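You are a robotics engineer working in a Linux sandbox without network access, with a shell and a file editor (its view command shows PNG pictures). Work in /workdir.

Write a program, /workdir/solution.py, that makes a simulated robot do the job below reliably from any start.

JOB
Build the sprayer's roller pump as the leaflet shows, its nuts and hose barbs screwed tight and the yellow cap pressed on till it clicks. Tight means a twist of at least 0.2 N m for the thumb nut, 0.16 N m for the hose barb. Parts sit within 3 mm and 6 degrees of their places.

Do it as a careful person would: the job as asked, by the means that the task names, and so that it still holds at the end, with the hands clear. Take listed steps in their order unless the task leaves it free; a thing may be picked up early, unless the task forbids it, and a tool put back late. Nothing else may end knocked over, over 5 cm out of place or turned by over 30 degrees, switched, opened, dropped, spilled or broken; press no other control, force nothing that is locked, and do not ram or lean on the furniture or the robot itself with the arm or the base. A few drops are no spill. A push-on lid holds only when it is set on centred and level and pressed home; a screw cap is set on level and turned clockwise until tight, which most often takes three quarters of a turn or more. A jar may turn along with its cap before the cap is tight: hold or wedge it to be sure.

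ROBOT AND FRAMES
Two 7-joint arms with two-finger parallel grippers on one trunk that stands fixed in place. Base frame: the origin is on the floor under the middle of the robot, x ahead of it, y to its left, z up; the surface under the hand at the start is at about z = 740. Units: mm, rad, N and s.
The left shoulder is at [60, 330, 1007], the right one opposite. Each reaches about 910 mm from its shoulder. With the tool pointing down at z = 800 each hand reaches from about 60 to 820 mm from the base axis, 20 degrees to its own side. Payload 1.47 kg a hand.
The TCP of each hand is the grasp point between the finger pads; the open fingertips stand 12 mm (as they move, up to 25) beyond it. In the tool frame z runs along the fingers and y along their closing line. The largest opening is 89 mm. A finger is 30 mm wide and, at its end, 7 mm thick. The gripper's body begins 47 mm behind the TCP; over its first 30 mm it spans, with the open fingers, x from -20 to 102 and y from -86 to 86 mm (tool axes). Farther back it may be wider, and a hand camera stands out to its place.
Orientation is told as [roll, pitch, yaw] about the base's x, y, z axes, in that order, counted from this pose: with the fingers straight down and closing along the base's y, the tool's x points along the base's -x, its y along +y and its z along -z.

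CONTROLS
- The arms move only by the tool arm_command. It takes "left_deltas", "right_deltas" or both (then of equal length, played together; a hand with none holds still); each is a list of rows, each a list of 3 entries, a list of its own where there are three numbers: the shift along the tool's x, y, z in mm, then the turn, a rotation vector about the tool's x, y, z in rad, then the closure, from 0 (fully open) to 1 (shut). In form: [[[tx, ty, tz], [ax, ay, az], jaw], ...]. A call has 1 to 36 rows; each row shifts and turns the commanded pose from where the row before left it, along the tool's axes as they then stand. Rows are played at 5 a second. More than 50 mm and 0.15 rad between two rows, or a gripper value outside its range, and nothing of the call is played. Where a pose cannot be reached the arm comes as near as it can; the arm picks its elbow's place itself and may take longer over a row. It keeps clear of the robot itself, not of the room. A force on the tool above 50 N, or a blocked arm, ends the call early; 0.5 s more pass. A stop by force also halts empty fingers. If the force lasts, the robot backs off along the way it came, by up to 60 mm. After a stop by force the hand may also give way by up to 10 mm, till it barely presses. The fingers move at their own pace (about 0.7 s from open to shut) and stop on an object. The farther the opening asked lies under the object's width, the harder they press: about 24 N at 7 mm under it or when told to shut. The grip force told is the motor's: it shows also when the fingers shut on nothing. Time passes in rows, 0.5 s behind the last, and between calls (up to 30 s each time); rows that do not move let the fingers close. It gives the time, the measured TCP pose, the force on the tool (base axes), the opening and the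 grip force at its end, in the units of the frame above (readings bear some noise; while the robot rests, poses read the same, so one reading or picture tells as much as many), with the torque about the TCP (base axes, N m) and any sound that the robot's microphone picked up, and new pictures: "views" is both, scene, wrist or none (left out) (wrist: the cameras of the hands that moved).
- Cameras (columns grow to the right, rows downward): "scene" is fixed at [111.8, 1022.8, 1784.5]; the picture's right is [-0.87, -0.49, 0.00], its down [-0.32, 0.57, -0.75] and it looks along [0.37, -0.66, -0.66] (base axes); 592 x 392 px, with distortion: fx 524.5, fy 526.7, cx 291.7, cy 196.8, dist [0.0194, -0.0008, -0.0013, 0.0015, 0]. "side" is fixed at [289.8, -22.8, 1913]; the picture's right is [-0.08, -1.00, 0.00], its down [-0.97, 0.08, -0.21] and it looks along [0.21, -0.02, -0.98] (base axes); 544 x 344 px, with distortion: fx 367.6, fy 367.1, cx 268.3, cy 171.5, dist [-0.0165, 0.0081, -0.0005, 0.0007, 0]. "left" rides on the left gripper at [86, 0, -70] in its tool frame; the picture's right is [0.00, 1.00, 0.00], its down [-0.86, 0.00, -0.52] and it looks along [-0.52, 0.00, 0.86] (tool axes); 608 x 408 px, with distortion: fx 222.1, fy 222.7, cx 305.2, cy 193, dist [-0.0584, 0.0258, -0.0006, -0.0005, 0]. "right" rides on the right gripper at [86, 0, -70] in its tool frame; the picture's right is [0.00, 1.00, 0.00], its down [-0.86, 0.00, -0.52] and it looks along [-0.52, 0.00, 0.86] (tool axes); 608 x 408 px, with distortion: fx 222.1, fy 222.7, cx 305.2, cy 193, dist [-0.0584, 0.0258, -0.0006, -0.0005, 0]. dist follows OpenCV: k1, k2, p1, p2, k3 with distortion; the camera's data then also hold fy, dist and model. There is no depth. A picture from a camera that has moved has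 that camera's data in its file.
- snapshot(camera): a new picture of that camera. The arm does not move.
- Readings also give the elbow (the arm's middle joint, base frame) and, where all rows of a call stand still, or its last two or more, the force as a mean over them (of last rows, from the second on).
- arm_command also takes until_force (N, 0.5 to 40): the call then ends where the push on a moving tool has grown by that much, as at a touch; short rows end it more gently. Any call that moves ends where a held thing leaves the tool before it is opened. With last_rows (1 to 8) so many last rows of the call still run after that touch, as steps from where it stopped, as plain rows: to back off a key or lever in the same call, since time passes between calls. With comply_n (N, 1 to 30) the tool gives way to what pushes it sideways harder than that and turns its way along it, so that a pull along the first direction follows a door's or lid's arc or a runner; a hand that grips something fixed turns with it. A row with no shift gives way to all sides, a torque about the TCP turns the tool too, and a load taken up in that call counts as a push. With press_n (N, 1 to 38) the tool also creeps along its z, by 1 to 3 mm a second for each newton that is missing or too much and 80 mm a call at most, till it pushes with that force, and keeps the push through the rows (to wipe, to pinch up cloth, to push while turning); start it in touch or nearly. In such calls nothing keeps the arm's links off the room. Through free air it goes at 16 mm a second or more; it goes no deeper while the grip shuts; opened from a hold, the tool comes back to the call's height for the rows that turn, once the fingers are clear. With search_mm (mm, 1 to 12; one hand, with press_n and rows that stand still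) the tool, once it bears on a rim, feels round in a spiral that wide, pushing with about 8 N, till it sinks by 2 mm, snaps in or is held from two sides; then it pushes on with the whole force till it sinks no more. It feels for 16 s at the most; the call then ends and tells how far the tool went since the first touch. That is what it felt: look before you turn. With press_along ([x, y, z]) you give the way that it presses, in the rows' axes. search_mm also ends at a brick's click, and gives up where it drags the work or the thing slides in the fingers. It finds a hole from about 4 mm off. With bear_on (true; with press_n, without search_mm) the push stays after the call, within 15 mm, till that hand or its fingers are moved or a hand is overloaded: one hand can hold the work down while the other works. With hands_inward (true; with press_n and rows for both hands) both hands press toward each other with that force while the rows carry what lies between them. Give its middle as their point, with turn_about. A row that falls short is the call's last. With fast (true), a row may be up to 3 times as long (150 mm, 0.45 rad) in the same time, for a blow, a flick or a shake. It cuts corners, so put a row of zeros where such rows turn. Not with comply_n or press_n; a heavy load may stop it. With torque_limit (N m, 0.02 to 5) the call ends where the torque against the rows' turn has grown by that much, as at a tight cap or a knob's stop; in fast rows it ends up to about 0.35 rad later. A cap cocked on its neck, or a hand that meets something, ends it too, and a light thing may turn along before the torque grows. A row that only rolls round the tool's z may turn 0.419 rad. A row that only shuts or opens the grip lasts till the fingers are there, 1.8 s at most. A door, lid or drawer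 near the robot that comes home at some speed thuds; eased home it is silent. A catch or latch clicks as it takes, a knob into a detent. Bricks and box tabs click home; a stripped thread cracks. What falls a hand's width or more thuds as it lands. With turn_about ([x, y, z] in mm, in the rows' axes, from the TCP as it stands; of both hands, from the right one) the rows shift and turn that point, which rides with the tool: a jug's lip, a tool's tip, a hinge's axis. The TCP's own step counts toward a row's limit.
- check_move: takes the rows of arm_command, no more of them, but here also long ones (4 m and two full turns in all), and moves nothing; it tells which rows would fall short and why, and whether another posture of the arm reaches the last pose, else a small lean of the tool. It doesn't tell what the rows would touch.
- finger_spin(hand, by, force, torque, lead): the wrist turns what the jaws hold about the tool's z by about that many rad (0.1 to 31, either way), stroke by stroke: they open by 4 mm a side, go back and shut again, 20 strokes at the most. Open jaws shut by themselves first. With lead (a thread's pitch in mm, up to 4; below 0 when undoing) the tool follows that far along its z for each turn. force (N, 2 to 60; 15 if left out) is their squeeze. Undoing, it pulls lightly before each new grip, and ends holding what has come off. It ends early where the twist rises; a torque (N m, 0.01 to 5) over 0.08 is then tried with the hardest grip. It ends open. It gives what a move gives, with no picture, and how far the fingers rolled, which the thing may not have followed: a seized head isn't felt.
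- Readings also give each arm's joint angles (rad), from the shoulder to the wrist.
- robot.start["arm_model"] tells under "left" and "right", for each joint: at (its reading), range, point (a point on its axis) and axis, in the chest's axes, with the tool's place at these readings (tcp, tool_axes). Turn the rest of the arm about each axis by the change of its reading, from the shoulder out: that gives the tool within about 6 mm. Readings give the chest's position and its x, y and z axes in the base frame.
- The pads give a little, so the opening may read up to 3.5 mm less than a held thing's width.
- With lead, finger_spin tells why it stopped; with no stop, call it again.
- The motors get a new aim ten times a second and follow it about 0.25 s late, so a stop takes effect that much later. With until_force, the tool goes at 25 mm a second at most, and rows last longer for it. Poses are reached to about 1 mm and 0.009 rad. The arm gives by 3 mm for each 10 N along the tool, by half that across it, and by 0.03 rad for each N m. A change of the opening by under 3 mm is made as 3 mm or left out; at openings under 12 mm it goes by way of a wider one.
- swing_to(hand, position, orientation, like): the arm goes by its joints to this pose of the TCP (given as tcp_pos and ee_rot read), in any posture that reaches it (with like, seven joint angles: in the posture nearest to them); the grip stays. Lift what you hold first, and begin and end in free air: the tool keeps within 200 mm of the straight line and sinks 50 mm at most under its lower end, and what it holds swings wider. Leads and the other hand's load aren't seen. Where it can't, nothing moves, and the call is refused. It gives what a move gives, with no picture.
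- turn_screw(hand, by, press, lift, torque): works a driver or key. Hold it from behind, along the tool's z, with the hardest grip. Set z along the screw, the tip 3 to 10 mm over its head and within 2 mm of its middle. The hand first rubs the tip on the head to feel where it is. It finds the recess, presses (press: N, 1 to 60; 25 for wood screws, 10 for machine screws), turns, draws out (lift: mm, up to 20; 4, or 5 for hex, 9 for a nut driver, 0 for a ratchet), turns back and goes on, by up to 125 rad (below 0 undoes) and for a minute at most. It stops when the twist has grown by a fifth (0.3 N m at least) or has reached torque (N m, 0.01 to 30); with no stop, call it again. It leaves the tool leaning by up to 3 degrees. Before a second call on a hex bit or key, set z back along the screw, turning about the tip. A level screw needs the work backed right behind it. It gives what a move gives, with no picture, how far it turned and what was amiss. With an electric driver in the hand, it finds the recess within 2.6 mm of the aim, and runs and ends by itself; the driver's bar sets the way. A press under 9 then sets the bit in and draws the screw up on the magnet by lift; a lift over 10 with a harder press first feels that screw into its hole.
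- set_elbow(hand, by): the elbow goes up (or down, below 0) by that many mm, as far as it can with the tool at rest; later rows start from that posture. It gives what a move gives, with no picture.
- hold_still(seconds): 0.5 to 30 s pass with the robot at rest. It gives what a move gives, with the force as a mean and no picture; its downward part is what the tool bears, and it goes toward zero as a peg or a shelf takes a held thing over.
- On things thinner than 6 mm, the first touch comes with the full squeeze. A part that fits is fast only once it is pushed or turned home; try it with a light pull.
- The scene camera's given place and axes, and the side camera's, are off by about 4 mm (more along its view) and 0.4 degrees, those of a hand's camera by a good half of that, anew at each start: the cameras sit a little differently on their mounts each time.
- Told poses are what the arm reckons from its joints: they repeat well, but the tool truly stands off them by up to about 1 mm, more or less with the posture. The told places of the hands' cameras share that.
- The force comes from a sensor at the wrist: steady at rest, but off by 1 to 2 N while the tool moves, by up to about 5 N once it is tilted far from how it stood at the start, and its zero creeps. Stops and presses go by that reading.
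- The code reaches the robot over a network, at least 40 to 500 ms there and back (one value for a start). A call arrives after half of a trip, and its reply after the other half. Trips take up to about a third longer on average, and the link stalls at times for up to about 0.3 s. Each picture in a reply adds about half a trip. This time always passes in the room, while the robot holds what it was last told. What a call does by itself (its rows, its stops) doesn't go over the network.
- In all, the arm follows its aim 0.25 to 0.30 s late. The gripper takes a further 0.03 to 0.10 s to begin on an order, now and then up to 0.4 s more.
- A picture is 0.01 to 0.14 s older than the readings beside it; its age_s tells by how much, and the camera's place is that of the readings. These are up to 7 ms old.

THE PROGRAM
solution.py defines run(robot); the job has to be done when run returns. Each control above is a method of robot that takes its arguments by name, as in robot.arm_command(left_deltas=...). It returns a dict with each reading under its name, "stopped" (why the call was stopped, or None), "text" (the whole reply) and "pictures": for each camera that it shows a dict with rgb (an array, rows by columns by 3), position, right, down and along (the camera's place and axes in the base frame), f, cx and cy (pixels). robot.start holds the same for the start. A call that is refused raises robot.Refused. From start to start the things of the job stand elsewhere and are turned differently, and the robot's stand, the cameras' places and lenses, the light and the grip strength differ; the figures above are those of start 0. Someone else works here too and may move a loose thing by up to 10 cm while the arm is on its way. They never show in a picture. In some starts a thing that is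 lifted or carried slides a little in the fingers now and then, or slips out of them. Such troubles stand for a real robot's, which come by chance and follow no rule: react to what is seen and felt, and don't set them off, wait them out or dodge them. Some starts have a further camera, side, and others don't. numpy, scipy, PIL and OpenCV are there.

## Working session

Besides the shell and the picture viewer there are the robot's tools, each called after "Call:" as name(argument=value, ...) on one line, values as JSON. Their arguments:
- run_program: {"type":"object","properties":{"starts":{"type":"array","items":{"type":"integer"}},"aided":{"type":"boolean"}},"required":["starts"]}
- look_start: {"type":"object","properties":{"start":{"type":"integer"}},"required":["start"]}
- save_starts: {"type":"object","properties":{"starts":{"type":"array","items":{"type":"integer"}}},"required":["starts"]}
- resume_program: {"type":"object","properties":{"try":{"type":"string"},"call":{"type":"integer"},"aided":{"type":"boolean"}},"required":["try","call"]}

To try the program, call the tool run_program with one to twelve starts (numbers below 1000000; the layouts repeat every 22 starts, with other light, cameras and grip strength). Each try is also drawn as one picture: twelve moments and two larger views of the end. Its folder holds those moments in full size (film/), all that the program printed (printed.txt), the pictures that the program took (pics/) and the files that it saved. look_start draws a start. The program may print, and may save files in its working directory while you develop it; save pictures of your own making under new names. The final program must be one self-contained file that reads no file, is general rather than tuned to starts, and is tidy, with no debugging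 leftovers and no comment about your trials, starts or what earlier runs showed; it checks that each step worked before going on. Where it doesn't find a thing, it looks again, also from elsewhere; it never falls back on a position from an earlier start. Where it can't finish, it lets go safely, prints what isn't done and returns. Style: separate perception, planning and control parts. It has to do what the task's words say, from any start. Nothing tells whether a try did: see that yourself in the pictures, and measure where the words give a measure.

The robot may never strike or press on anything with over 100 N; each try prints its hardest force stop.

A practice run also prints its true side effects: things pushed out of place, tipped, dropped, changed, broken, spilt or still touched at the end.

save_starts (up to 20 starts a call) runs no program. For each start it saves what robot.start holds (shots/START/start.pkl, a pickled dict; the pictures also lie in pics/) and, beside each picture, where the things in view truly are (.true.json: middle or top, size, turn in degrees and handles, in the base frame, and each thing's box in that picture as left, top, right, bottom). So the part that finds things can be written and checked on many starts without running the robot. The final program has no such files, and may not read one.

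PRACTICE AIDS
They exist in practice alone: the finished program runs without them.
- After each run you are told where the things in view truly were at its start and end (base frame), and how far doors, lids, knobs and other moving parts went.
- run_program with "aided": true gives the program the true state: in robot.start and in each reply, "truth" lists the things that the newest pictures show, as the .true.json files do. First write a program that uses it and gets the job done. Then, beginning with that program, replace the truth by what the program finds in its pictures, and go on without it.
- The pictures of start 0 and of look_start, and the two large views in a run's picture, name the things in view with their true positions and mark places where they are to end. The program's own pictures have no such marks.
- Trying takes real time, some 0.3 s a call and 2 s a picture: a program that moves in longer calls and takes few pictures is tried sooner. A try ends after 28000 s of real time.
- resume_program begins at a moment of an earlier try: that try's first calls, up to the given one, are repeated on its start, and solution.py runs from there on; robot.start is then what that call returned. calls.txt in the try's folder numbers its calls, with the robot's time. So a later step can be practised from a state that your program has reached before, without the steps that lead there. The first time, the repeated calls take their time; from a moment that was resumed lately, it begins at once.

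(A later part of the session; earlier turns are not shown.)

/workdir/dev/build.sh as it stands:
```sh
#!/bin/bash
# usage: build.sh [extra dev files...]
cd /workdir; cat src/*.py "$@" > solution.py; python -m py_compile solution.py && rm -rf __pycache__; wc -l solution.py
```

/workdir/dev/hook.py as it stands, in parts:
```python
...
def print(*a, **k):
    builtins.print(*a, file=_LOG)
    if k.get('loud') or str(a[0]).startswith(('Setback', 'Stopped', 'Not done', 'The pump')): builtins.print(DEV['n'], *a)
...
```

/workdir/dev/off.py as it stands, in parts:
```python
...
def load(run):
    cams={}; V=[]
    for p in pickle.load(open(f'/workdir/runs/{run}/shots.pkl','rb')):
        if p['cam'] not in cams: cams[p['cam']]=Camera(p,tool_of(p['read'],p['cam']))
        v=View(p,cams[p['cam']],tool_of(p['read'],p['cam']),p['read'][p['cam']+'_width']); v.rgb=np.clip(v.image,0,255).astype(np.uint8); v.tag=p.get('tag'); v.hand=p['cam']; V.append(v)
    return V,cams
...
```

```bash
cd /workdir; grep -v "swing\|# A \|# pump" runs/061_start3/log.txt | cut -c1-260 | head -150
```

```text
The pump: resuming (np.float64(26.40646463265231), '/workdir/runs/059_start3/state1026.pkl')
== state 1026 next seal 5
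   # map ['pump body(600.3,49.2,739.8 y-0.3)', 'rotor(600.8,49.7,752.3 y-3.8)', 'roller(633.5,48.9,770.4)', 'roller(624.7,72.7,770.4)', 'roller(601.4,83.1,770.3)', 'roller(577.2,75.8,770.3)', 'roller(567.5,50.4,770.4)', 'roller(576.7,26.8,770.4)', 'roller(599.
   # perched seal(598.5,47.5,844.4 tilt 6) 0.60
   # top seal(600.3,49.2,822.9) 0.19
== state 1068 next seal 5
   # plan left seal(681.6,76.2,747.8 tilt 19) lean -1 face 29 open 49/35 cost 7.6 -> [680.9  285.   772.11]
1073 l arm_c 1  t2084 [703.   80.5 835.1] F [1.7 0.9 0.2] w 48.8 g 0.1 tw -0.01  
1075 l arm_c 3  t2086 [701.4  83.5 795.8] F [1.8 0.8 0.4] w 48.8 g 0.1 tw -0.01  
1076 l arm_c 6 {'until_force': 4.0} t2088 [700.8  84.  774.6] F [1.6 0.9 0.3] w 48.8 g 0.1 tw -0.00  
1077 l arm_c 1  t2089 [701.   84.2 775.8] F [3.9 1.  1.7] w 27.2 g 0.1 tw 0.03  
1078 l arm_c 1  t2090 [700.8  84.3 774.4] F [1.7 0.9 0.3] w 48.0 g 0.1 tw -0.00  
Setback: the fingers missed the seal.
1079 l arm_c 8  t2093 [700.2  84.1 828.6] F [1.8 0.7 0.3] w 48.0 g 0.0 tw -0.01  
== state 1079 next seal 5
1080 l arm_c 4  t2095 [700.2  83.9 885.3] F [1.9 0.8 0.1] w 48.0 g 0.0 tw -0.01  
1082 l arm_c 1  t2100 [380.4 149.3 959.4] F [1.9 1.2 0.1] w 88.8 g 0.2 tw -0.03  
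   # map ['pump body(600.3,49.2,739.8 y-0.3)', 'rotor(600.8,49.7,752.3 y-3.8)', 'roller(633.5,48.9,770.4)', 'roller(624.7,72.7,770.4)', 'roller(601.4,83.1,770.3)', 'roller(577.2,75.8,770.3)', 'roller(567.5,50.4,770.4)', 'roller(576.7,26.8,770.4)', 'roller(599.
   # perched seal(598.5,47.6,844.5 tilt 6) 0.58
   # top seal(600.3,49.2,822.9) 0.21
== state 1123 next seal 5
1130 l arm_c 1  t2211 [686.   73.8 918.1] F [1.8 1.3 0.2] w 0.0 g 22.9 tw 0.00  
1131 l arm_c 36 {'until_force': 3} t2218 [686.5  74.  785.9] F [2.8 1.3 0.3] w 0.0 g 23.2 tw 0.00 {'stopped': 'stopped in row 32 (left hand): touch'} 
1132 l arm_c 33 {'press_n': 5} t2226 [702.9 105.9 764.6] F [2.  2.4 1.7] w 0.0 g 23.0 tw -0.01  
1133 l arm_c 6  t2228 [702.2 105.2 826.9] F [1.7 1.  0.2] w 0.0 g 22.8 tw 0.00  
== state 1133 next seal 5
1134 l arm_c 4  t2230 [702.3 105.4 883.7] F [ 1.7  1.1 -0.2] w 0.0 g 22.9 tw -0.01  
1136 l arm_c 1  t2234 [380.1 149.  959.9] F [2.  1.3 0.2] w 88.8 g 0.1 tw 0.02  
   # map ['pump body(600.3,49.2,739.8 y-0.3)', 'rotor(600.8,49.7,752.3 y-3.8)', 'roller(633.5,48.9,770.4)', 'roller(624.7,72.7,770.4)', 'roller(601.4,83.1,770.3)', 'roller(577.2,75.8,770.3)', 'roller(567.5,50.4,770.4)', 'roller(576.7,26.8,770.4)', 'roller(599.
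== state 1177 next seal 5
1184 l arm_c 1  t2331 [694.4  82.1 920.5] F [2.2 1.4 0.4] w 0.0 g 22.8 tw 0.06  
1185 l arm_c 36 {'until_force': 3} t2339 [694.7  82.4 774. ] F [2.9 1.1 1.4] w 0.0 g 22.8 tw 0.05 {'stopped': 'stopped in row 36 (left hand): touch'} 
1186 l arm_c 33 {'press_n': 5} t2346 [729.5  83.7 770.2] F [-0.1  1.1  4. ] w 0.0 g 23.0 tw 0.06  
1187 l arm_c 6  t2348 [729.2  83.8 832.4] F [2.1 1.2 0.5] w 0.0 g 22.6 tw 0.05  
== state 1187 next seal 5
1189 l arm_c 1  t2354 [380.4 149.4 960.1] F [ 2.1  1.6 -0.3] w 88.8 g 0.1 tw -0.00  
1200 l arm_c 2  t2368 [550.  179.2 960. ] F [ 1.6  1.6 -0.6] w 88.8 g 0.0 tw -0.01  
   # map ['pump body(600.3,49.2,739.8 y-0.3)', 'rotor(600.8,49.7,752.3 y-3.8)', 'roller(633.5,48.9,770.4)', 'roller(624.7,72.7,770.4)', 'roller(601.4,83.1,770.3)', 'roller(577.2,75.8,770.3)', 'roller(567.5,50.4,770.4)', 'roller(576.7,26.8,770.4)', 'roller(599.
== state 1231 next seal 5
   # plan left seal(726.6,77.5,740.6) lean 0 face 60 open 49/35 cost 3.5 -> 0
1236 l arm_c 1  t2439 [726.4  77.5 826.6] F [ 1.9  1.3 -0.2] w 48.8 g 0.0 tw 0.01  
1238 l arm_c 3  t2441 [726.2  78.1 779.3] F [ 2.   1.7 -0.4] w 48.8 g 0.0 tw 0.00  
1239 l arm_c 4 {'until_force': 4.0} t2443 [726.2  78.3 766.9] F [1.9 1.4 0. ] w 48.8 g 0.1 tw 0.01  
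1240 l arm_c 1  t2444 [726.2  78.  767.6] F [1.1 1.9 2.7] w 31.6 g 16.7 tw 0.01  
1241 l arm_c 5  t2446 [726.3  77.9 797.6] F [ 1.7  1.4 -0.4] w 31.6 g 16.5 tw 0.00  
1242 l arm_c 4  t2448 [726.4  77.5 857. ] F [ 1.7  1.4 -0.3] w 31.6 g 16.3 tw 0.00  
   # held 1244 seal | [ 0.11 -0.04  0.03] [-0. -0. -0.] 0.65 | [-1.99  0.02  2.37] [-0. -2. -0.] 0.83
1245 l arm_c 3  t2452 [598.3  50.2 898.5] F [ 1.7  1.5 -0.1] w 31.6 g 16.4 tw 0.01  
   # held 1246 seal | [-0.05  0.01  0.02] [0. 0. 0.] 0.68 | [-1.51  0.02  1.66] [-0.  -1.4 -0. ] 0.75
1247 l arm_c 2  t2454 [599.6  49.  893.5] F [1.6 1.6 0.2] w 31.6 g 16.4 tw 0.01  
1248 l arm_c 13 {'press_n': 8.0, 'comply_n': 1.5} t2458 [599.2  49.5 881.5] F [0.  1.5 8.1] w 34.8 g 28.2 tw 0.01  
1249 l arm_c 2 {'press_n': 8.0, 'search_mm': 4} t2474 [598.4  48.8 878.9] F [13.4  5.6  5. ] w 34.8 g 28.3 tw -0.02 {'the left tool went since the first touch': [-0.8, -0.6, -2.6]} 
1250 l arm_c 8 {'press_n': 8.0, 'comply_n': 1.5} t2477 [599.5  48.4 879. ] F [1.1 3.5 9.4] w 34.8 g 27.7 tw 0.03  
1251 l arm_c 16 {'press_n': 8.0, 'comply_n': 1.5} t2481 [599.8  48.6 878.9] F [3.5 2.2 8. ] w 34.8 g 27.9 tw -0.01  
1252 l arm_c 8 {'press_n': 8.0, 'comply_n': 1.5} t2483 [599.8  48.5 878.9] F [1.3 2.5 8.9] w 34.8 g 27.5 tw 0.03  
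Setback: the seal does not go in.
1253 l arm_c 9  t2486 [597.6  48.4 932.4] F [ 1.5  1.6 -0.3] w 34.8 g 28.0 tw 0.01  
1255 l arm_c 3  t2489 [634.4 249.7 822.1] F [ 1.4  1.4 -0.3] w 34.8 g 28.1 tw 0.01  
1256 l arm_c 25 {'until_force': 3} t2494 [635.  249.4 767.7] F [2.  1.3 0.1] w 34.8 g 28.3 tw 0.01 {'stopped': 'stopped in row 24 (left hand): touch'} 
1257 l arm_c 1  t2496 [635.  249.4 767.7] F [ 1.9  1.6 -0.1] w 46.8 g 0.1 tw 0.01  
1258 l arm_c 5  t2497 [634.3 249.4 817.6] F [ 1.6  1.5 -0.3] w 46.8 g 0.1 tw 0.01  
== state 1258 next seal 5
1259 l arm_c 2  t2499 [634.3 249.6 828.2] F [ 1.8  1.5 -0.2] w 46.8 g 0.0 tw 0.02  
1261 l arm_c 1  t2503 [379.4 149.7 960. ] F [ 1.9  1.4 -0.1] w 88.8 g 0.0 tw -0.01  
1292 r arm_c 2  t2555 [708.8 -40.4 960.1] F [0.7 0.1 0.2] w 88.8 g 0.2 tw -0.01  
   # map ['pump body(599.3,49.6,740.1 y0.0)', 'rotor(599.7,50.0,752.6 y-3.8)', 'roller(632.4,49.5,770.7)', 'roller(623.5,73.2,770.6)', 'roller(600.1,83.4,770.6)', 'roller(575.9,76.0,770.6)', 'roller(566.4,50.6,770.6)', 'roller(575.7,27.0,770.6)', 'roller(598.8
== state 1303 next seal 5
   # plan left seal(633.5,249.6,740.4) lean 0 face 30 open 49/35 cost 1.5 -> 0
1307 l arm_c 1  t2591 [633.3 249.5 826.5] F [ 1.9  1.7 -0.3] w 48.8 g 0.1 tw 0.02  
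1309 l arm_c 3  t2593 [634.5 249.6 779.4] F [ 2.2  1.8 -0.2] w 48.8 g 0.1 tw 0.02  
1310 l arm_c 4 {'until_force': 4.0} t2595 [634.8 249.8 767. ] F [ 1.9  1.6 -0.2] w 48.8 g 0.2 tw 0.02  
1311 l arm_c 1  t2596 [635.  249.3 767.5] F [1.8 0.  1.8] w 31.6 g 15.5 tw 0.01  
1312 l arm_c 5  t2598 [634.2 249.8 797.8] F [ 2.2  1.4 -0.4] w 31.6 g 14.5 tw 0.01  
1313 l arm_c 4  t2600 [633.4 249.6 857.3] F [ 1.8  1.4 -0.2] w 31.6 g 14.9 tw 0.01  
   # held 1315 seal | [-0.35  0.03  0.02] [-0.  0.  0.] 0.72 | [-2.18  0.01  2.05] [-0.  -1.7 -0. ] 0.79
1316 l arm_c 3  t2603 [598.9  51.2 898. ] F [ 2.2  1.7 -0.3] w 31.6 g 14.7 tw 0.02  
   # held 1317 seal | [-0.07 -0.02  0.01] [ 0. -0. -0.] 0.72 | [-1.35 -0.04  1.44] [ 0.  -1.5  0. ] 0.78
1318 l arm_c 2  t2605 [599.1  49.8 893.6] F [ 2.1  1.6 -0.3] w 31.6 g 15.4 tw 0.01  
1319 l arm_c 13 {'press_n': 8.0, 'comply_n': 1.5} t2608 [600.   48.9 878.8] F [1.  1.9 7.1] w 34.4 g 28.2 tw 0.04  
1320 l arm_c 2 {'press_n': 8.0, 'search_mm': 4} t2625 [599.4  50.9 877.9] F [-1.2 -4.5  8.5] w 34.4 g 28.5 tw 0.02 {'the left tool went since the first touch': [-0.4, 1.9, -1.1]} 
1321 l arm_c 8 {'press_n': 8.0, 'comply_n': 1.5} t2627 [599.5  50.6 877.8] F [2.4 0.2 8.2] w 34.4 g 28.2 tw 0.02  
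1322 l arm_c 16 {'press_n': 8.0, 'comply_n': 1.5} t2631 [600.1  50.  877.6] F [2.7 0.4 6.8] w 34.0 g 27.9 tw -0.00  
1323 l arm_c 8 {'press_n': 8.0, 'comply_n': 1.5} t2634 [600.1  49.9 877.6] F [2.3 0.1 8. ] w 34.0 g 27.8 tw 0.03  
Setback: the seal does not go in.
1324 l arm_c 9  t2636 [599.2  51.6 931.5] F [ 2.2  1.7 -0.1] w 34.0 g 27.3 tw 0.02  
1326 l arm_c 3  t2639 [ 424.8 -100.5  822. ] F [ 2.1  1.3 -0.2] w 34.0 g 26.9 tw 0.01  
1327 l arm_c 25 {'until_force': 3} t2643 [ 425.3 -100.1  792.6] F [1.8 1.9 2. ] w 34.0 g 27.9 tw 0.02 {'stopped': 'stopped in row 15 (left hand): touch'} 
Setback: something is in the way of the seal.
1328 l arm_c 8  t2645 [425.4 -99.9 848.4] F [ 2.   1.4 -0.4] w 34.0 g 27.0 tw 0.01  
1330 l arm_c 2  t2648 [ 354.9 -135.1  821.4] F [ 1.8  1.5 -0.2] w 34.0 g 27.3 tw 0.01  
1331 l arm_c 25 {'until_force': 3} t2653 [ 354.8 -135.1  769.5] F [ 1.7  1.5 -0.4] w 34.0 g 27.2 tw 0.01 {'stopped': 'stopped in row 24 (left hand): touch'} 
1332 l arm_c 1  t2654 [ 354.8 -135.1  769.5] F [ 1.8  1.7 -0.2] w 47.2 g 0.2 tw 0.01  
1333 l arm_c 5  t2656 [ 354.7 -135.4  819.4] F [ 1.8  1.6 -0.2] w 47.2 g 0.1 tw 0.01  
== state 1333 next seal 5
1334 l arm_c 2  t2657 [ 354.5 -135.1  828.2] F [ 2.   1.2 -0.2] w 47.2 g 0.0 tw 0.01  
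1336 l arm_c 1  t2662 [379.6 148.7 960. ] F [ 2.   1.5 -0.2] w 88.8 g 0.0 tw 0.03  
   # map ['pump body(599.1,49.5,740.0 y0.1)', 'rotor(599.5,49.9,752.6 y-3.8)', 'roller(632.2,49.4,770.7)', 'roller(623.2,73.1,770.6)', 'roller(599.9,83.3,770.6)', 'roller(575.7,75.9,770.6)', 'roller(566.2,50.4,770.6)', 'roller(575.6,26.9,770.6)', 'roller(598.7
== state 1377 next seal 5
   # plan right seal(354.5,-132.4,740.7) lean 0 face 30 open 49/35 cost 1.3 -> 0
1379 r arm_c 2  t2738 [ 355.  -132.5  826.3] F [ 0.6  0.1 -0.1] w 88.8 g 0.1 tw -0.01  
1380 r arm_c 1  t2740 [ 354.9 -132.6  826.4] F [ 0.5  0.3 -0.2] w 48.8 g 0.2 tw -0.01  
1382 r arm_c 3  t2741 [ 355.2 -134.8  780.5] F [ 0.6  0.1 -0.2] w 48.8 g 0.2 tw -0.01  
1383 r arm_c 4 {'until_force': 4.0} t2743 [ 355.5 -134.2  766.6] F [ 0.6  0.3 -0.2] w 48.8 g 0.0 tw -0.01  
1384 r arm_c 1  t2745 [ 355.4 -134.2  766.9] F [ 0.6  0.3 -0.1] w 31.2 g 14.4 tw -0.01  
1385 r arm_c 5  t2746 [ 355.1 -134.5  796.9] F [ 0.6  0.1 -0.5] w 31.2 g 14.3 tw -0.01  
1386 r arm_c 3  t2748 [ 355.  -134.7  830.7] F [ 0.8  0.1 -0.4] w 31.2 g 14.4 tw 0.00  
   # held 1388 seal | [-0.14  0.02  0.03] [0. 0. 0.] 0.72 | [-2.3   0.    2.42] [ 0.  -1.9  0. ] 0.84
1389 r arm_c 3  t2752 [600.5  49.3 897.6] F [ 0.6  0.  -0.3] w 31.2 g 14.0 tw -0.01  
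   # held 1390 seal | [-0.03  0.01  0.03] [0. 0. 0.] 0.73 | [-1.95 -0.04  2.22] [ 0.  -2.2  0. ] 0.80
1391 r arm_c 2  t2754 [600.2  49.7 892.8] F [ 0.5  0.  -0.4] w 31.2 g 14.6 tw 0.00  
1392 r arm_c 13 {'press_n': 8.0, 'comply_n': 1.5} t2758 [601.2  49.6 887.1] F [ 0.  -0.1  7.2] w 34.0 g 27.1 tw 0.00  
1393 r arm_c 2 {'press_n': 8.0, 'search_mm': 4} t2760 [600.3  48.4 878.8] F [0.9 0.5 0.4] w 34.0 g 27.5 tw -0.00 {'stopped': 'stopped in row 2 (right hand): it sank and bears again, or is held from two sides', 'the right tool went since the first touch': [-1.2
1394 r arm_c 9 {'press_n': 8.0, 'comply_n': 1.5} t2763 [600.2  48.3 878.4] F [-0.8 -0.7  8.2] w 34.0 g 27.4 tw 0.01  
1395 r arm_c 16 {'press_n': 8.0, 'comply_n': 1.5} t2767 [599.9  48.5 877.5] F [0.5 0.8 7.8] w 34.0 g 27.6 tw -0.02  
1396 r arm_c 8 {'press_n': 8.0, 'comply_n': 1.5} t2769 [599.9  48.4 877.4] F [0.6 0.9 7.7] w 34.0 g 26.9 tw 0.01  
Setback: the seal does not go in.
1397 r arm_c 9  t2772 [598.6  47.6 930.5] F [ 0.6  0.1 -0.6] w 34.0 g 27.5 tw -0.01  
1399 r arm_c 3  t2776 [425.4 -99.4 821.3] F [ 0.7  0.  -0.3] w 34.0 g 27.6 tw -0.01  
1400 r arm_c 25 {'until_force': 3} t2780 [425.7 -98.8 790.5] F [ 0.6  0.2 -0.2] w 34.0 g 27.4 tw -0.01 {'stopped': 'stopped in row 15 (right hand): touch'} 
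Setback: something is in the way of the seal.
1401 r arm_c 8  t2782 [425.6 -99.3 846.1] F [ 0.9 -0.1 -0.3] w 34.0 g 27.8 tw -0.01  
1403 r arm_c 2  t2785 [ 390.3 -134.6  820.7] F [ 0.8  0.2 -0.2] w 34.0 g 27.6 tw -0.00  
1404 r arm_c 25 {'until_force': 3} t2790 [ 390.8 -134.1  777.6] F [ 0.6  0.  -0.3] w 34.0 g 27.8 tw -0.01 {'stopped': 'stopped in row 20 (right hand): touch'} 
1405 r arm_c 1  t2791 [ 391.  -134.1  777.8] F [ 0.8 -0.1  0.2] w 46.0 g 0.1 tw -0.01  
1406 r arm_c 5  t2792 [ 390.7 -134.   827.8] F [ 0.7  0.1 -0.4] w 46.0 g 0.1 tw -0.01  
== state 1406 next seal 5
1408 r arm_c 1  t2797 [380.8 -50.4 960.3] F [ 0.5  0.1 -0.4] w 88.8 g 0.0 tw -0.00  
   # map ['pump body(600.5,49.4,740.2 y-0.3)', 'rotor(600.9,49.7,752.8 y-3.8)', 'roller(633.5,49.0,770.9)', 'roller(624.8,72.8,770.8)', 'roller(601.5,83.2,770.8)', 'roller(577.3,75.9,770.8)', 'roller(567.6,50.5,770.8)', 'roller(576.8,26.9,770.8)', 'roller(599.
== state 1449 next seal 5
   # plan left seal(390.6,-133.6,740.7) lean 0 face -105 open 49/35 cost 1.5 -> 0
1451 l arm_c 1  t2872 [ 390.9 -133.3  826.8] F [ 1.9  1.2 -0.1] w 48.8 g 0.0 tw -0.00  
1453 l arm_c 3  t2874 [ 389.6 -133.4  779. ] F [1.9 1.4 0.1] w 48.8 g 0.0 tw -0.00  
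1454 l arm_c 4 {'until_force': 4.0} t2875 [ 390.1 -133.6  766.7] F [2.1 1.4 0.2] w 48.8 g 0.2 tw -0.00  
1455 l arm_c 1  t2877 [ 390.1 -133.7  767.1] F [2.1 1.5 0.5] w 31.6 g 15.2 tw -0.00  
1456 l arm_c 5  t2879 [ 390.  -133.5  797.5] F [ 1.8  1.2 -0.1] w 31.6 g 15.2 tw -0.00  
1457 l arm_c 3  t2880 [ 389.6 -133.4  831.5] F [ 2.2  1.4 -0.1] w 31.6 g 15.2 tw -0.00  
   # held 1459 seal | [-0.02  0.01  0.02] [ 0. -0. -0.] 0.77 | [-2.01  0.03  2.22] [ 0.  -2.3  0. ] 0.85
1460 l arm_c 3  t2885 [600.1  49.2 897.9] F [ 1.9  1.3 -0.3] w 31.6 g 14.5 tw -0.01  
   # held 1461 seal | [-0.01  0.03  0.01] [-0. -0. -0.] 0.74 | [-1.68  0.08  1.87] [-0.  -2.1 -0. ] 0.81
1462 l arm_c 2  t2887 [599.4  49.9 893.2] F [ 1.7  1.3 -0.4] w 31.6 g 15.3 tw -0.00  
1463 l arm_c 13 {'press_n': 8.0, 'comply_n': 1.5} t2891 [599.9  48.7 879.9] F [0.6 1.4 8.1] w 34.8 g 27.5 tw -0.01  
1464 l arm_c 2 {'press_n': 8.0, 'search_mm': 4} t2898 [598.2  49.1 879.7] F [2.6 1.6 0.5] w 34.8 g 27.6 tw -0.00 {'stopped': 'stopped in row 2 (left hand): it sank and bears again, or is held from two sides', 'the left tool went since the first touch': [-1.7, 
1465 l arm_c 9 {'press_n': 8.0, 'comply_n': 1.5} t2901 [598.5  48.3 879.4] F [2.2 1.5 7.3] w 34.8 g 27.9 tw -0.01  
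1466 l arm_c 16 {'press_n': 8.0, 'comply_n': 1.5} t2905 [598.6  48.2 879.3] F [2.8 1.1 7.4] w 34.8 g 27.9 tw -0.03  
1467 l arm_c 9 {'press_n': 8.0, 'comply_n': 1.5} t2908 [598.5  48.1 879.3] F [1.9 1.9 8.8] w 34.8 g 28.1 tw -0.02  
Setback: the seal does not go in.
1468 l arm_c 9  t2910 [597.9  49.5 932.8] F [ 2.   1.5 -0.1] w 34.8 g 28.2 tw -0.01  
1470 l arm_c 2  t2913 [669.6 284.7 820.4] F [ 2.1  1.4 -0.2] w 34.8 g 28.3 tw -0.01  
1471 l arm_c 25 {'until_force': 3} t2918 [670.3 284.6 766.7] F [2.1 1.2 0.2] w 34.8 g 28.4 tw 0.00 {'stopped': 'stopped in row 25 (left hand): touch'} 
1472 l arm_c 1  t2920 [670.2 284.6 766.6] F [1.9 1.6 0.1] w 46.8 g 0.0 tw -0.01  
```

View /workdir/runs/061_start3/film.png

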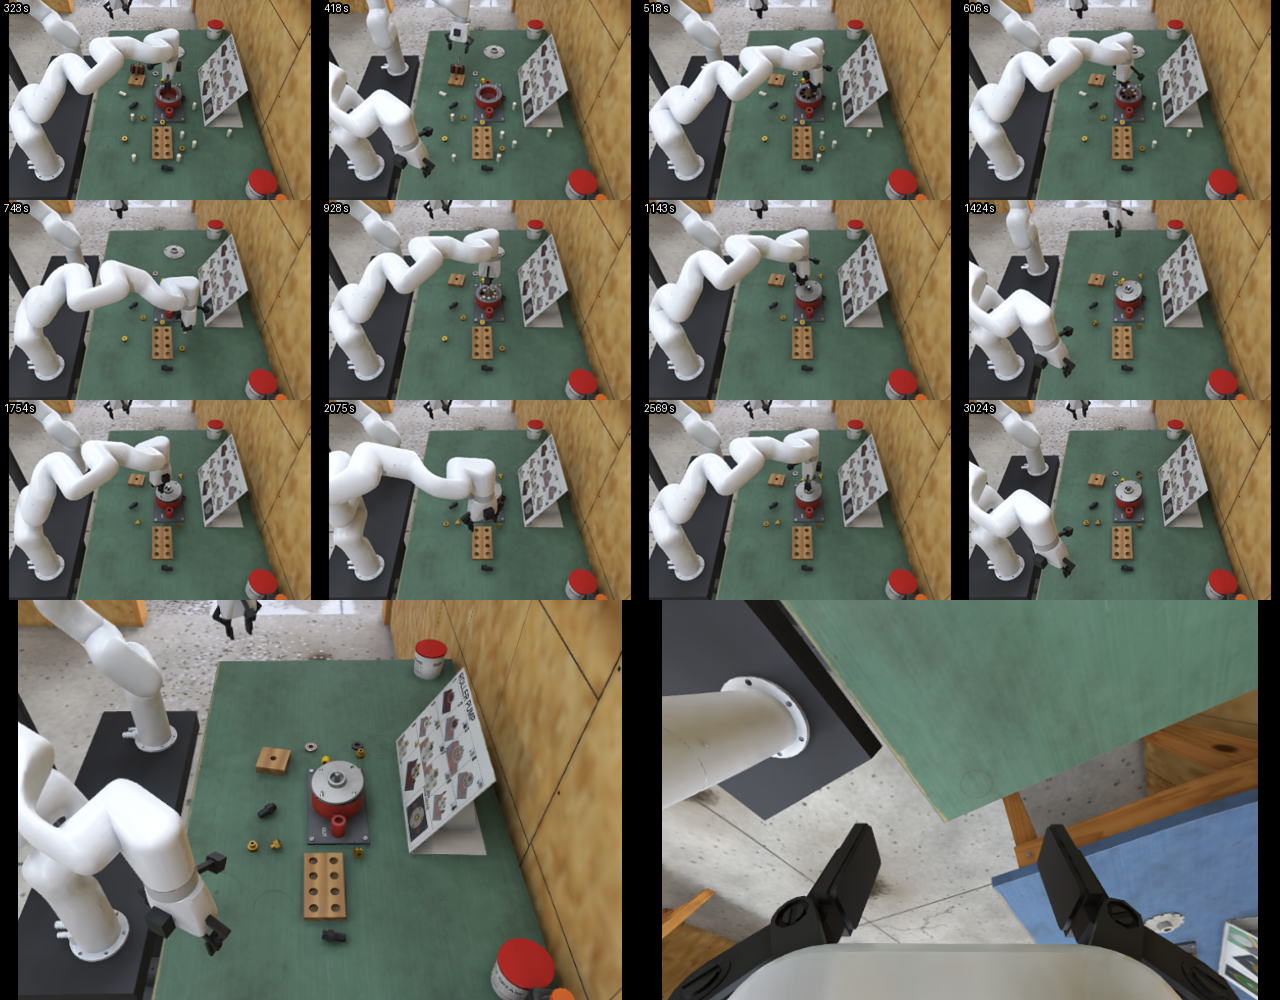

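```bash
cd /workdir; ls runs/059_start3/film runs/061_start3/film | head -40; python - <<'E'
import cv2,glob,numpy as np
rows=[]
for run,lo in (('059_start3',1020),('061_start3',0)):
    fs=sorted(glob.glob(f'/workdir/runs/{run}/shot*.pkl'),key=lambda f:int(f.split('shot')[-1][:-4]))
    import pickle
    fs=[f for f in fs if int(f.split('shot')[-1][:-4])>=1040][:4]
    print(fs)
    rows.append(np.hstack([cv2.resize(cv2.imdecode(pickle.load(open(f,'rb'))['png'],1)[...,::-1],(456,306)) for f in fs[:3]]))
cv2.imwrite('/tmp/cmp.png',np.vstack(rows))
E
```

```text
runs/059_start3/film:
00_0s.png
01_54s.png
02_154s.png
03_240s.png
04_376s.png
05_605s.png
06_927s.png
07_1146s.png
08_1434s.png
09_1766s.png
10_2287s.png
11_2708s.png

runs/061_start3/film:
00_323s.png
01_418s.png
02_518s.png
03_606s.png
04_748s.png
05_928s.png
06_1143s.png
07_1424s.png
08_1754s.png
09_2075s.png
10_2569s.png
11_3024s.png
['/workdir/runs/059_start3/shot1040.pkl', '/workdir/runs/059_start3/shot1042.pkl', '/workdir/runs/059_start3/shot1044.pkl', '/workdir/runs/059_start3/shot1046.pkl']
['/workdir/runs/061_start3/shot1040.pkl', '/workdir/runs/061_start3/shot1042.pkl', '/workdir/runs/061_start3/shot1044.pkl', '/workdir/runs/061_start3/shot1046.pkl']
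```

View /tmp/cmp.png

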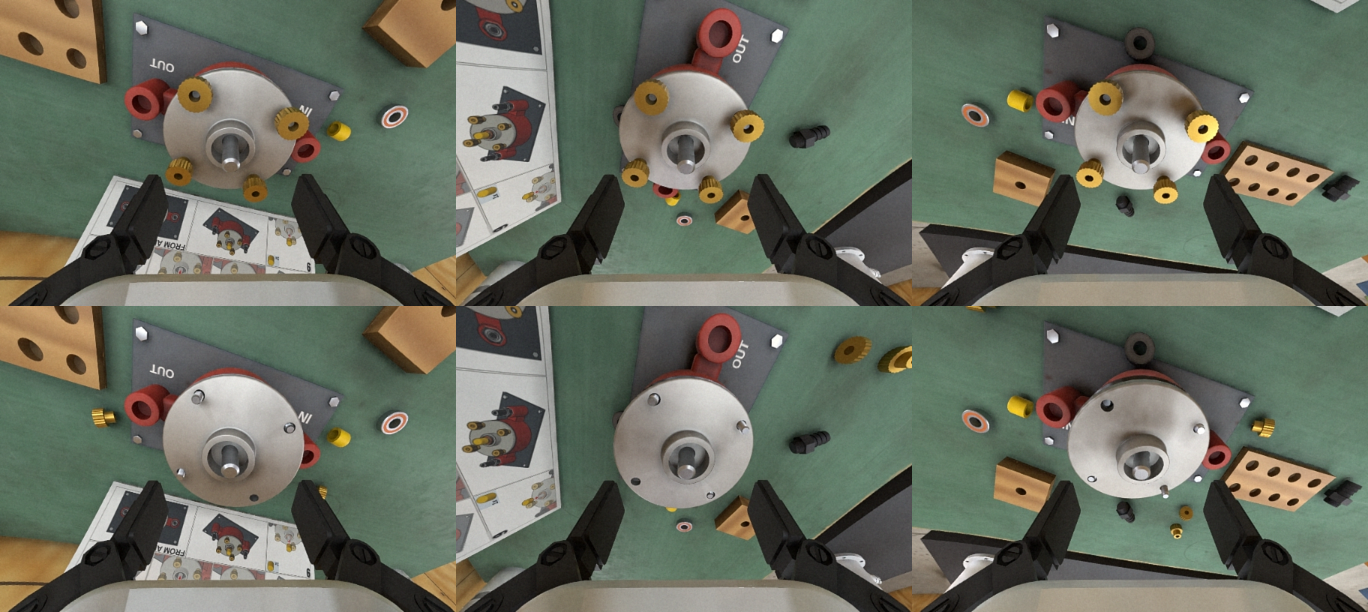

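```bash
cd /workdir; dev/build.sh; cp solution.py /tmp/final_D.py; rm -rf /tmp/src_D; cp -r src /tmp/src_D; awk 'length>120{print FNR}' solution.py; grep -n "open(\|pickle\|import \|truth\|print(" solution.py; python -m pyflakes solution.py 2>&1 | head; sed -n 1,15p solution.py
```

```text
2401 solution.py
7:import functools
8:import itertools
9:from dataclasses import dataclass, replace
11:import cv2
12:import numpy as np
13:from scipy import ndimage
14:from scipy.linalg import block_diag
15:from scipy.spatial.transform import Rotation
2372:                print(f'Setback: {setback}.')
2383:                print(f'Setback: {setback}.')
2397:        print(f'Stopped: {setback}.')
2399:        print('Not done:', ', '.join(f'{seat.kind.name} {seat.index + 1}' for seat in open_seats))
2401:        print('The pump is built.')
python3.13: No module named pyflakes
"""Builds the roller pump of the leaflet with a two-armed robot.

The file has four parts: geometry (poses and the shapes of the parts), perception, planning and control.
The job itself, step by step as in the leaflet, stands at the end.
Lengths are in mm, angles in rad, forces in N; poses are 4x4 matrices in the base frame.
"""
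import functools
import itertools
from dataclasses import dataclass, replace

import cv2
import numpy as np
from scipy import ndimage
from scipy.linalg import block_diag
from scipy.spatial.transform import Rotation
```

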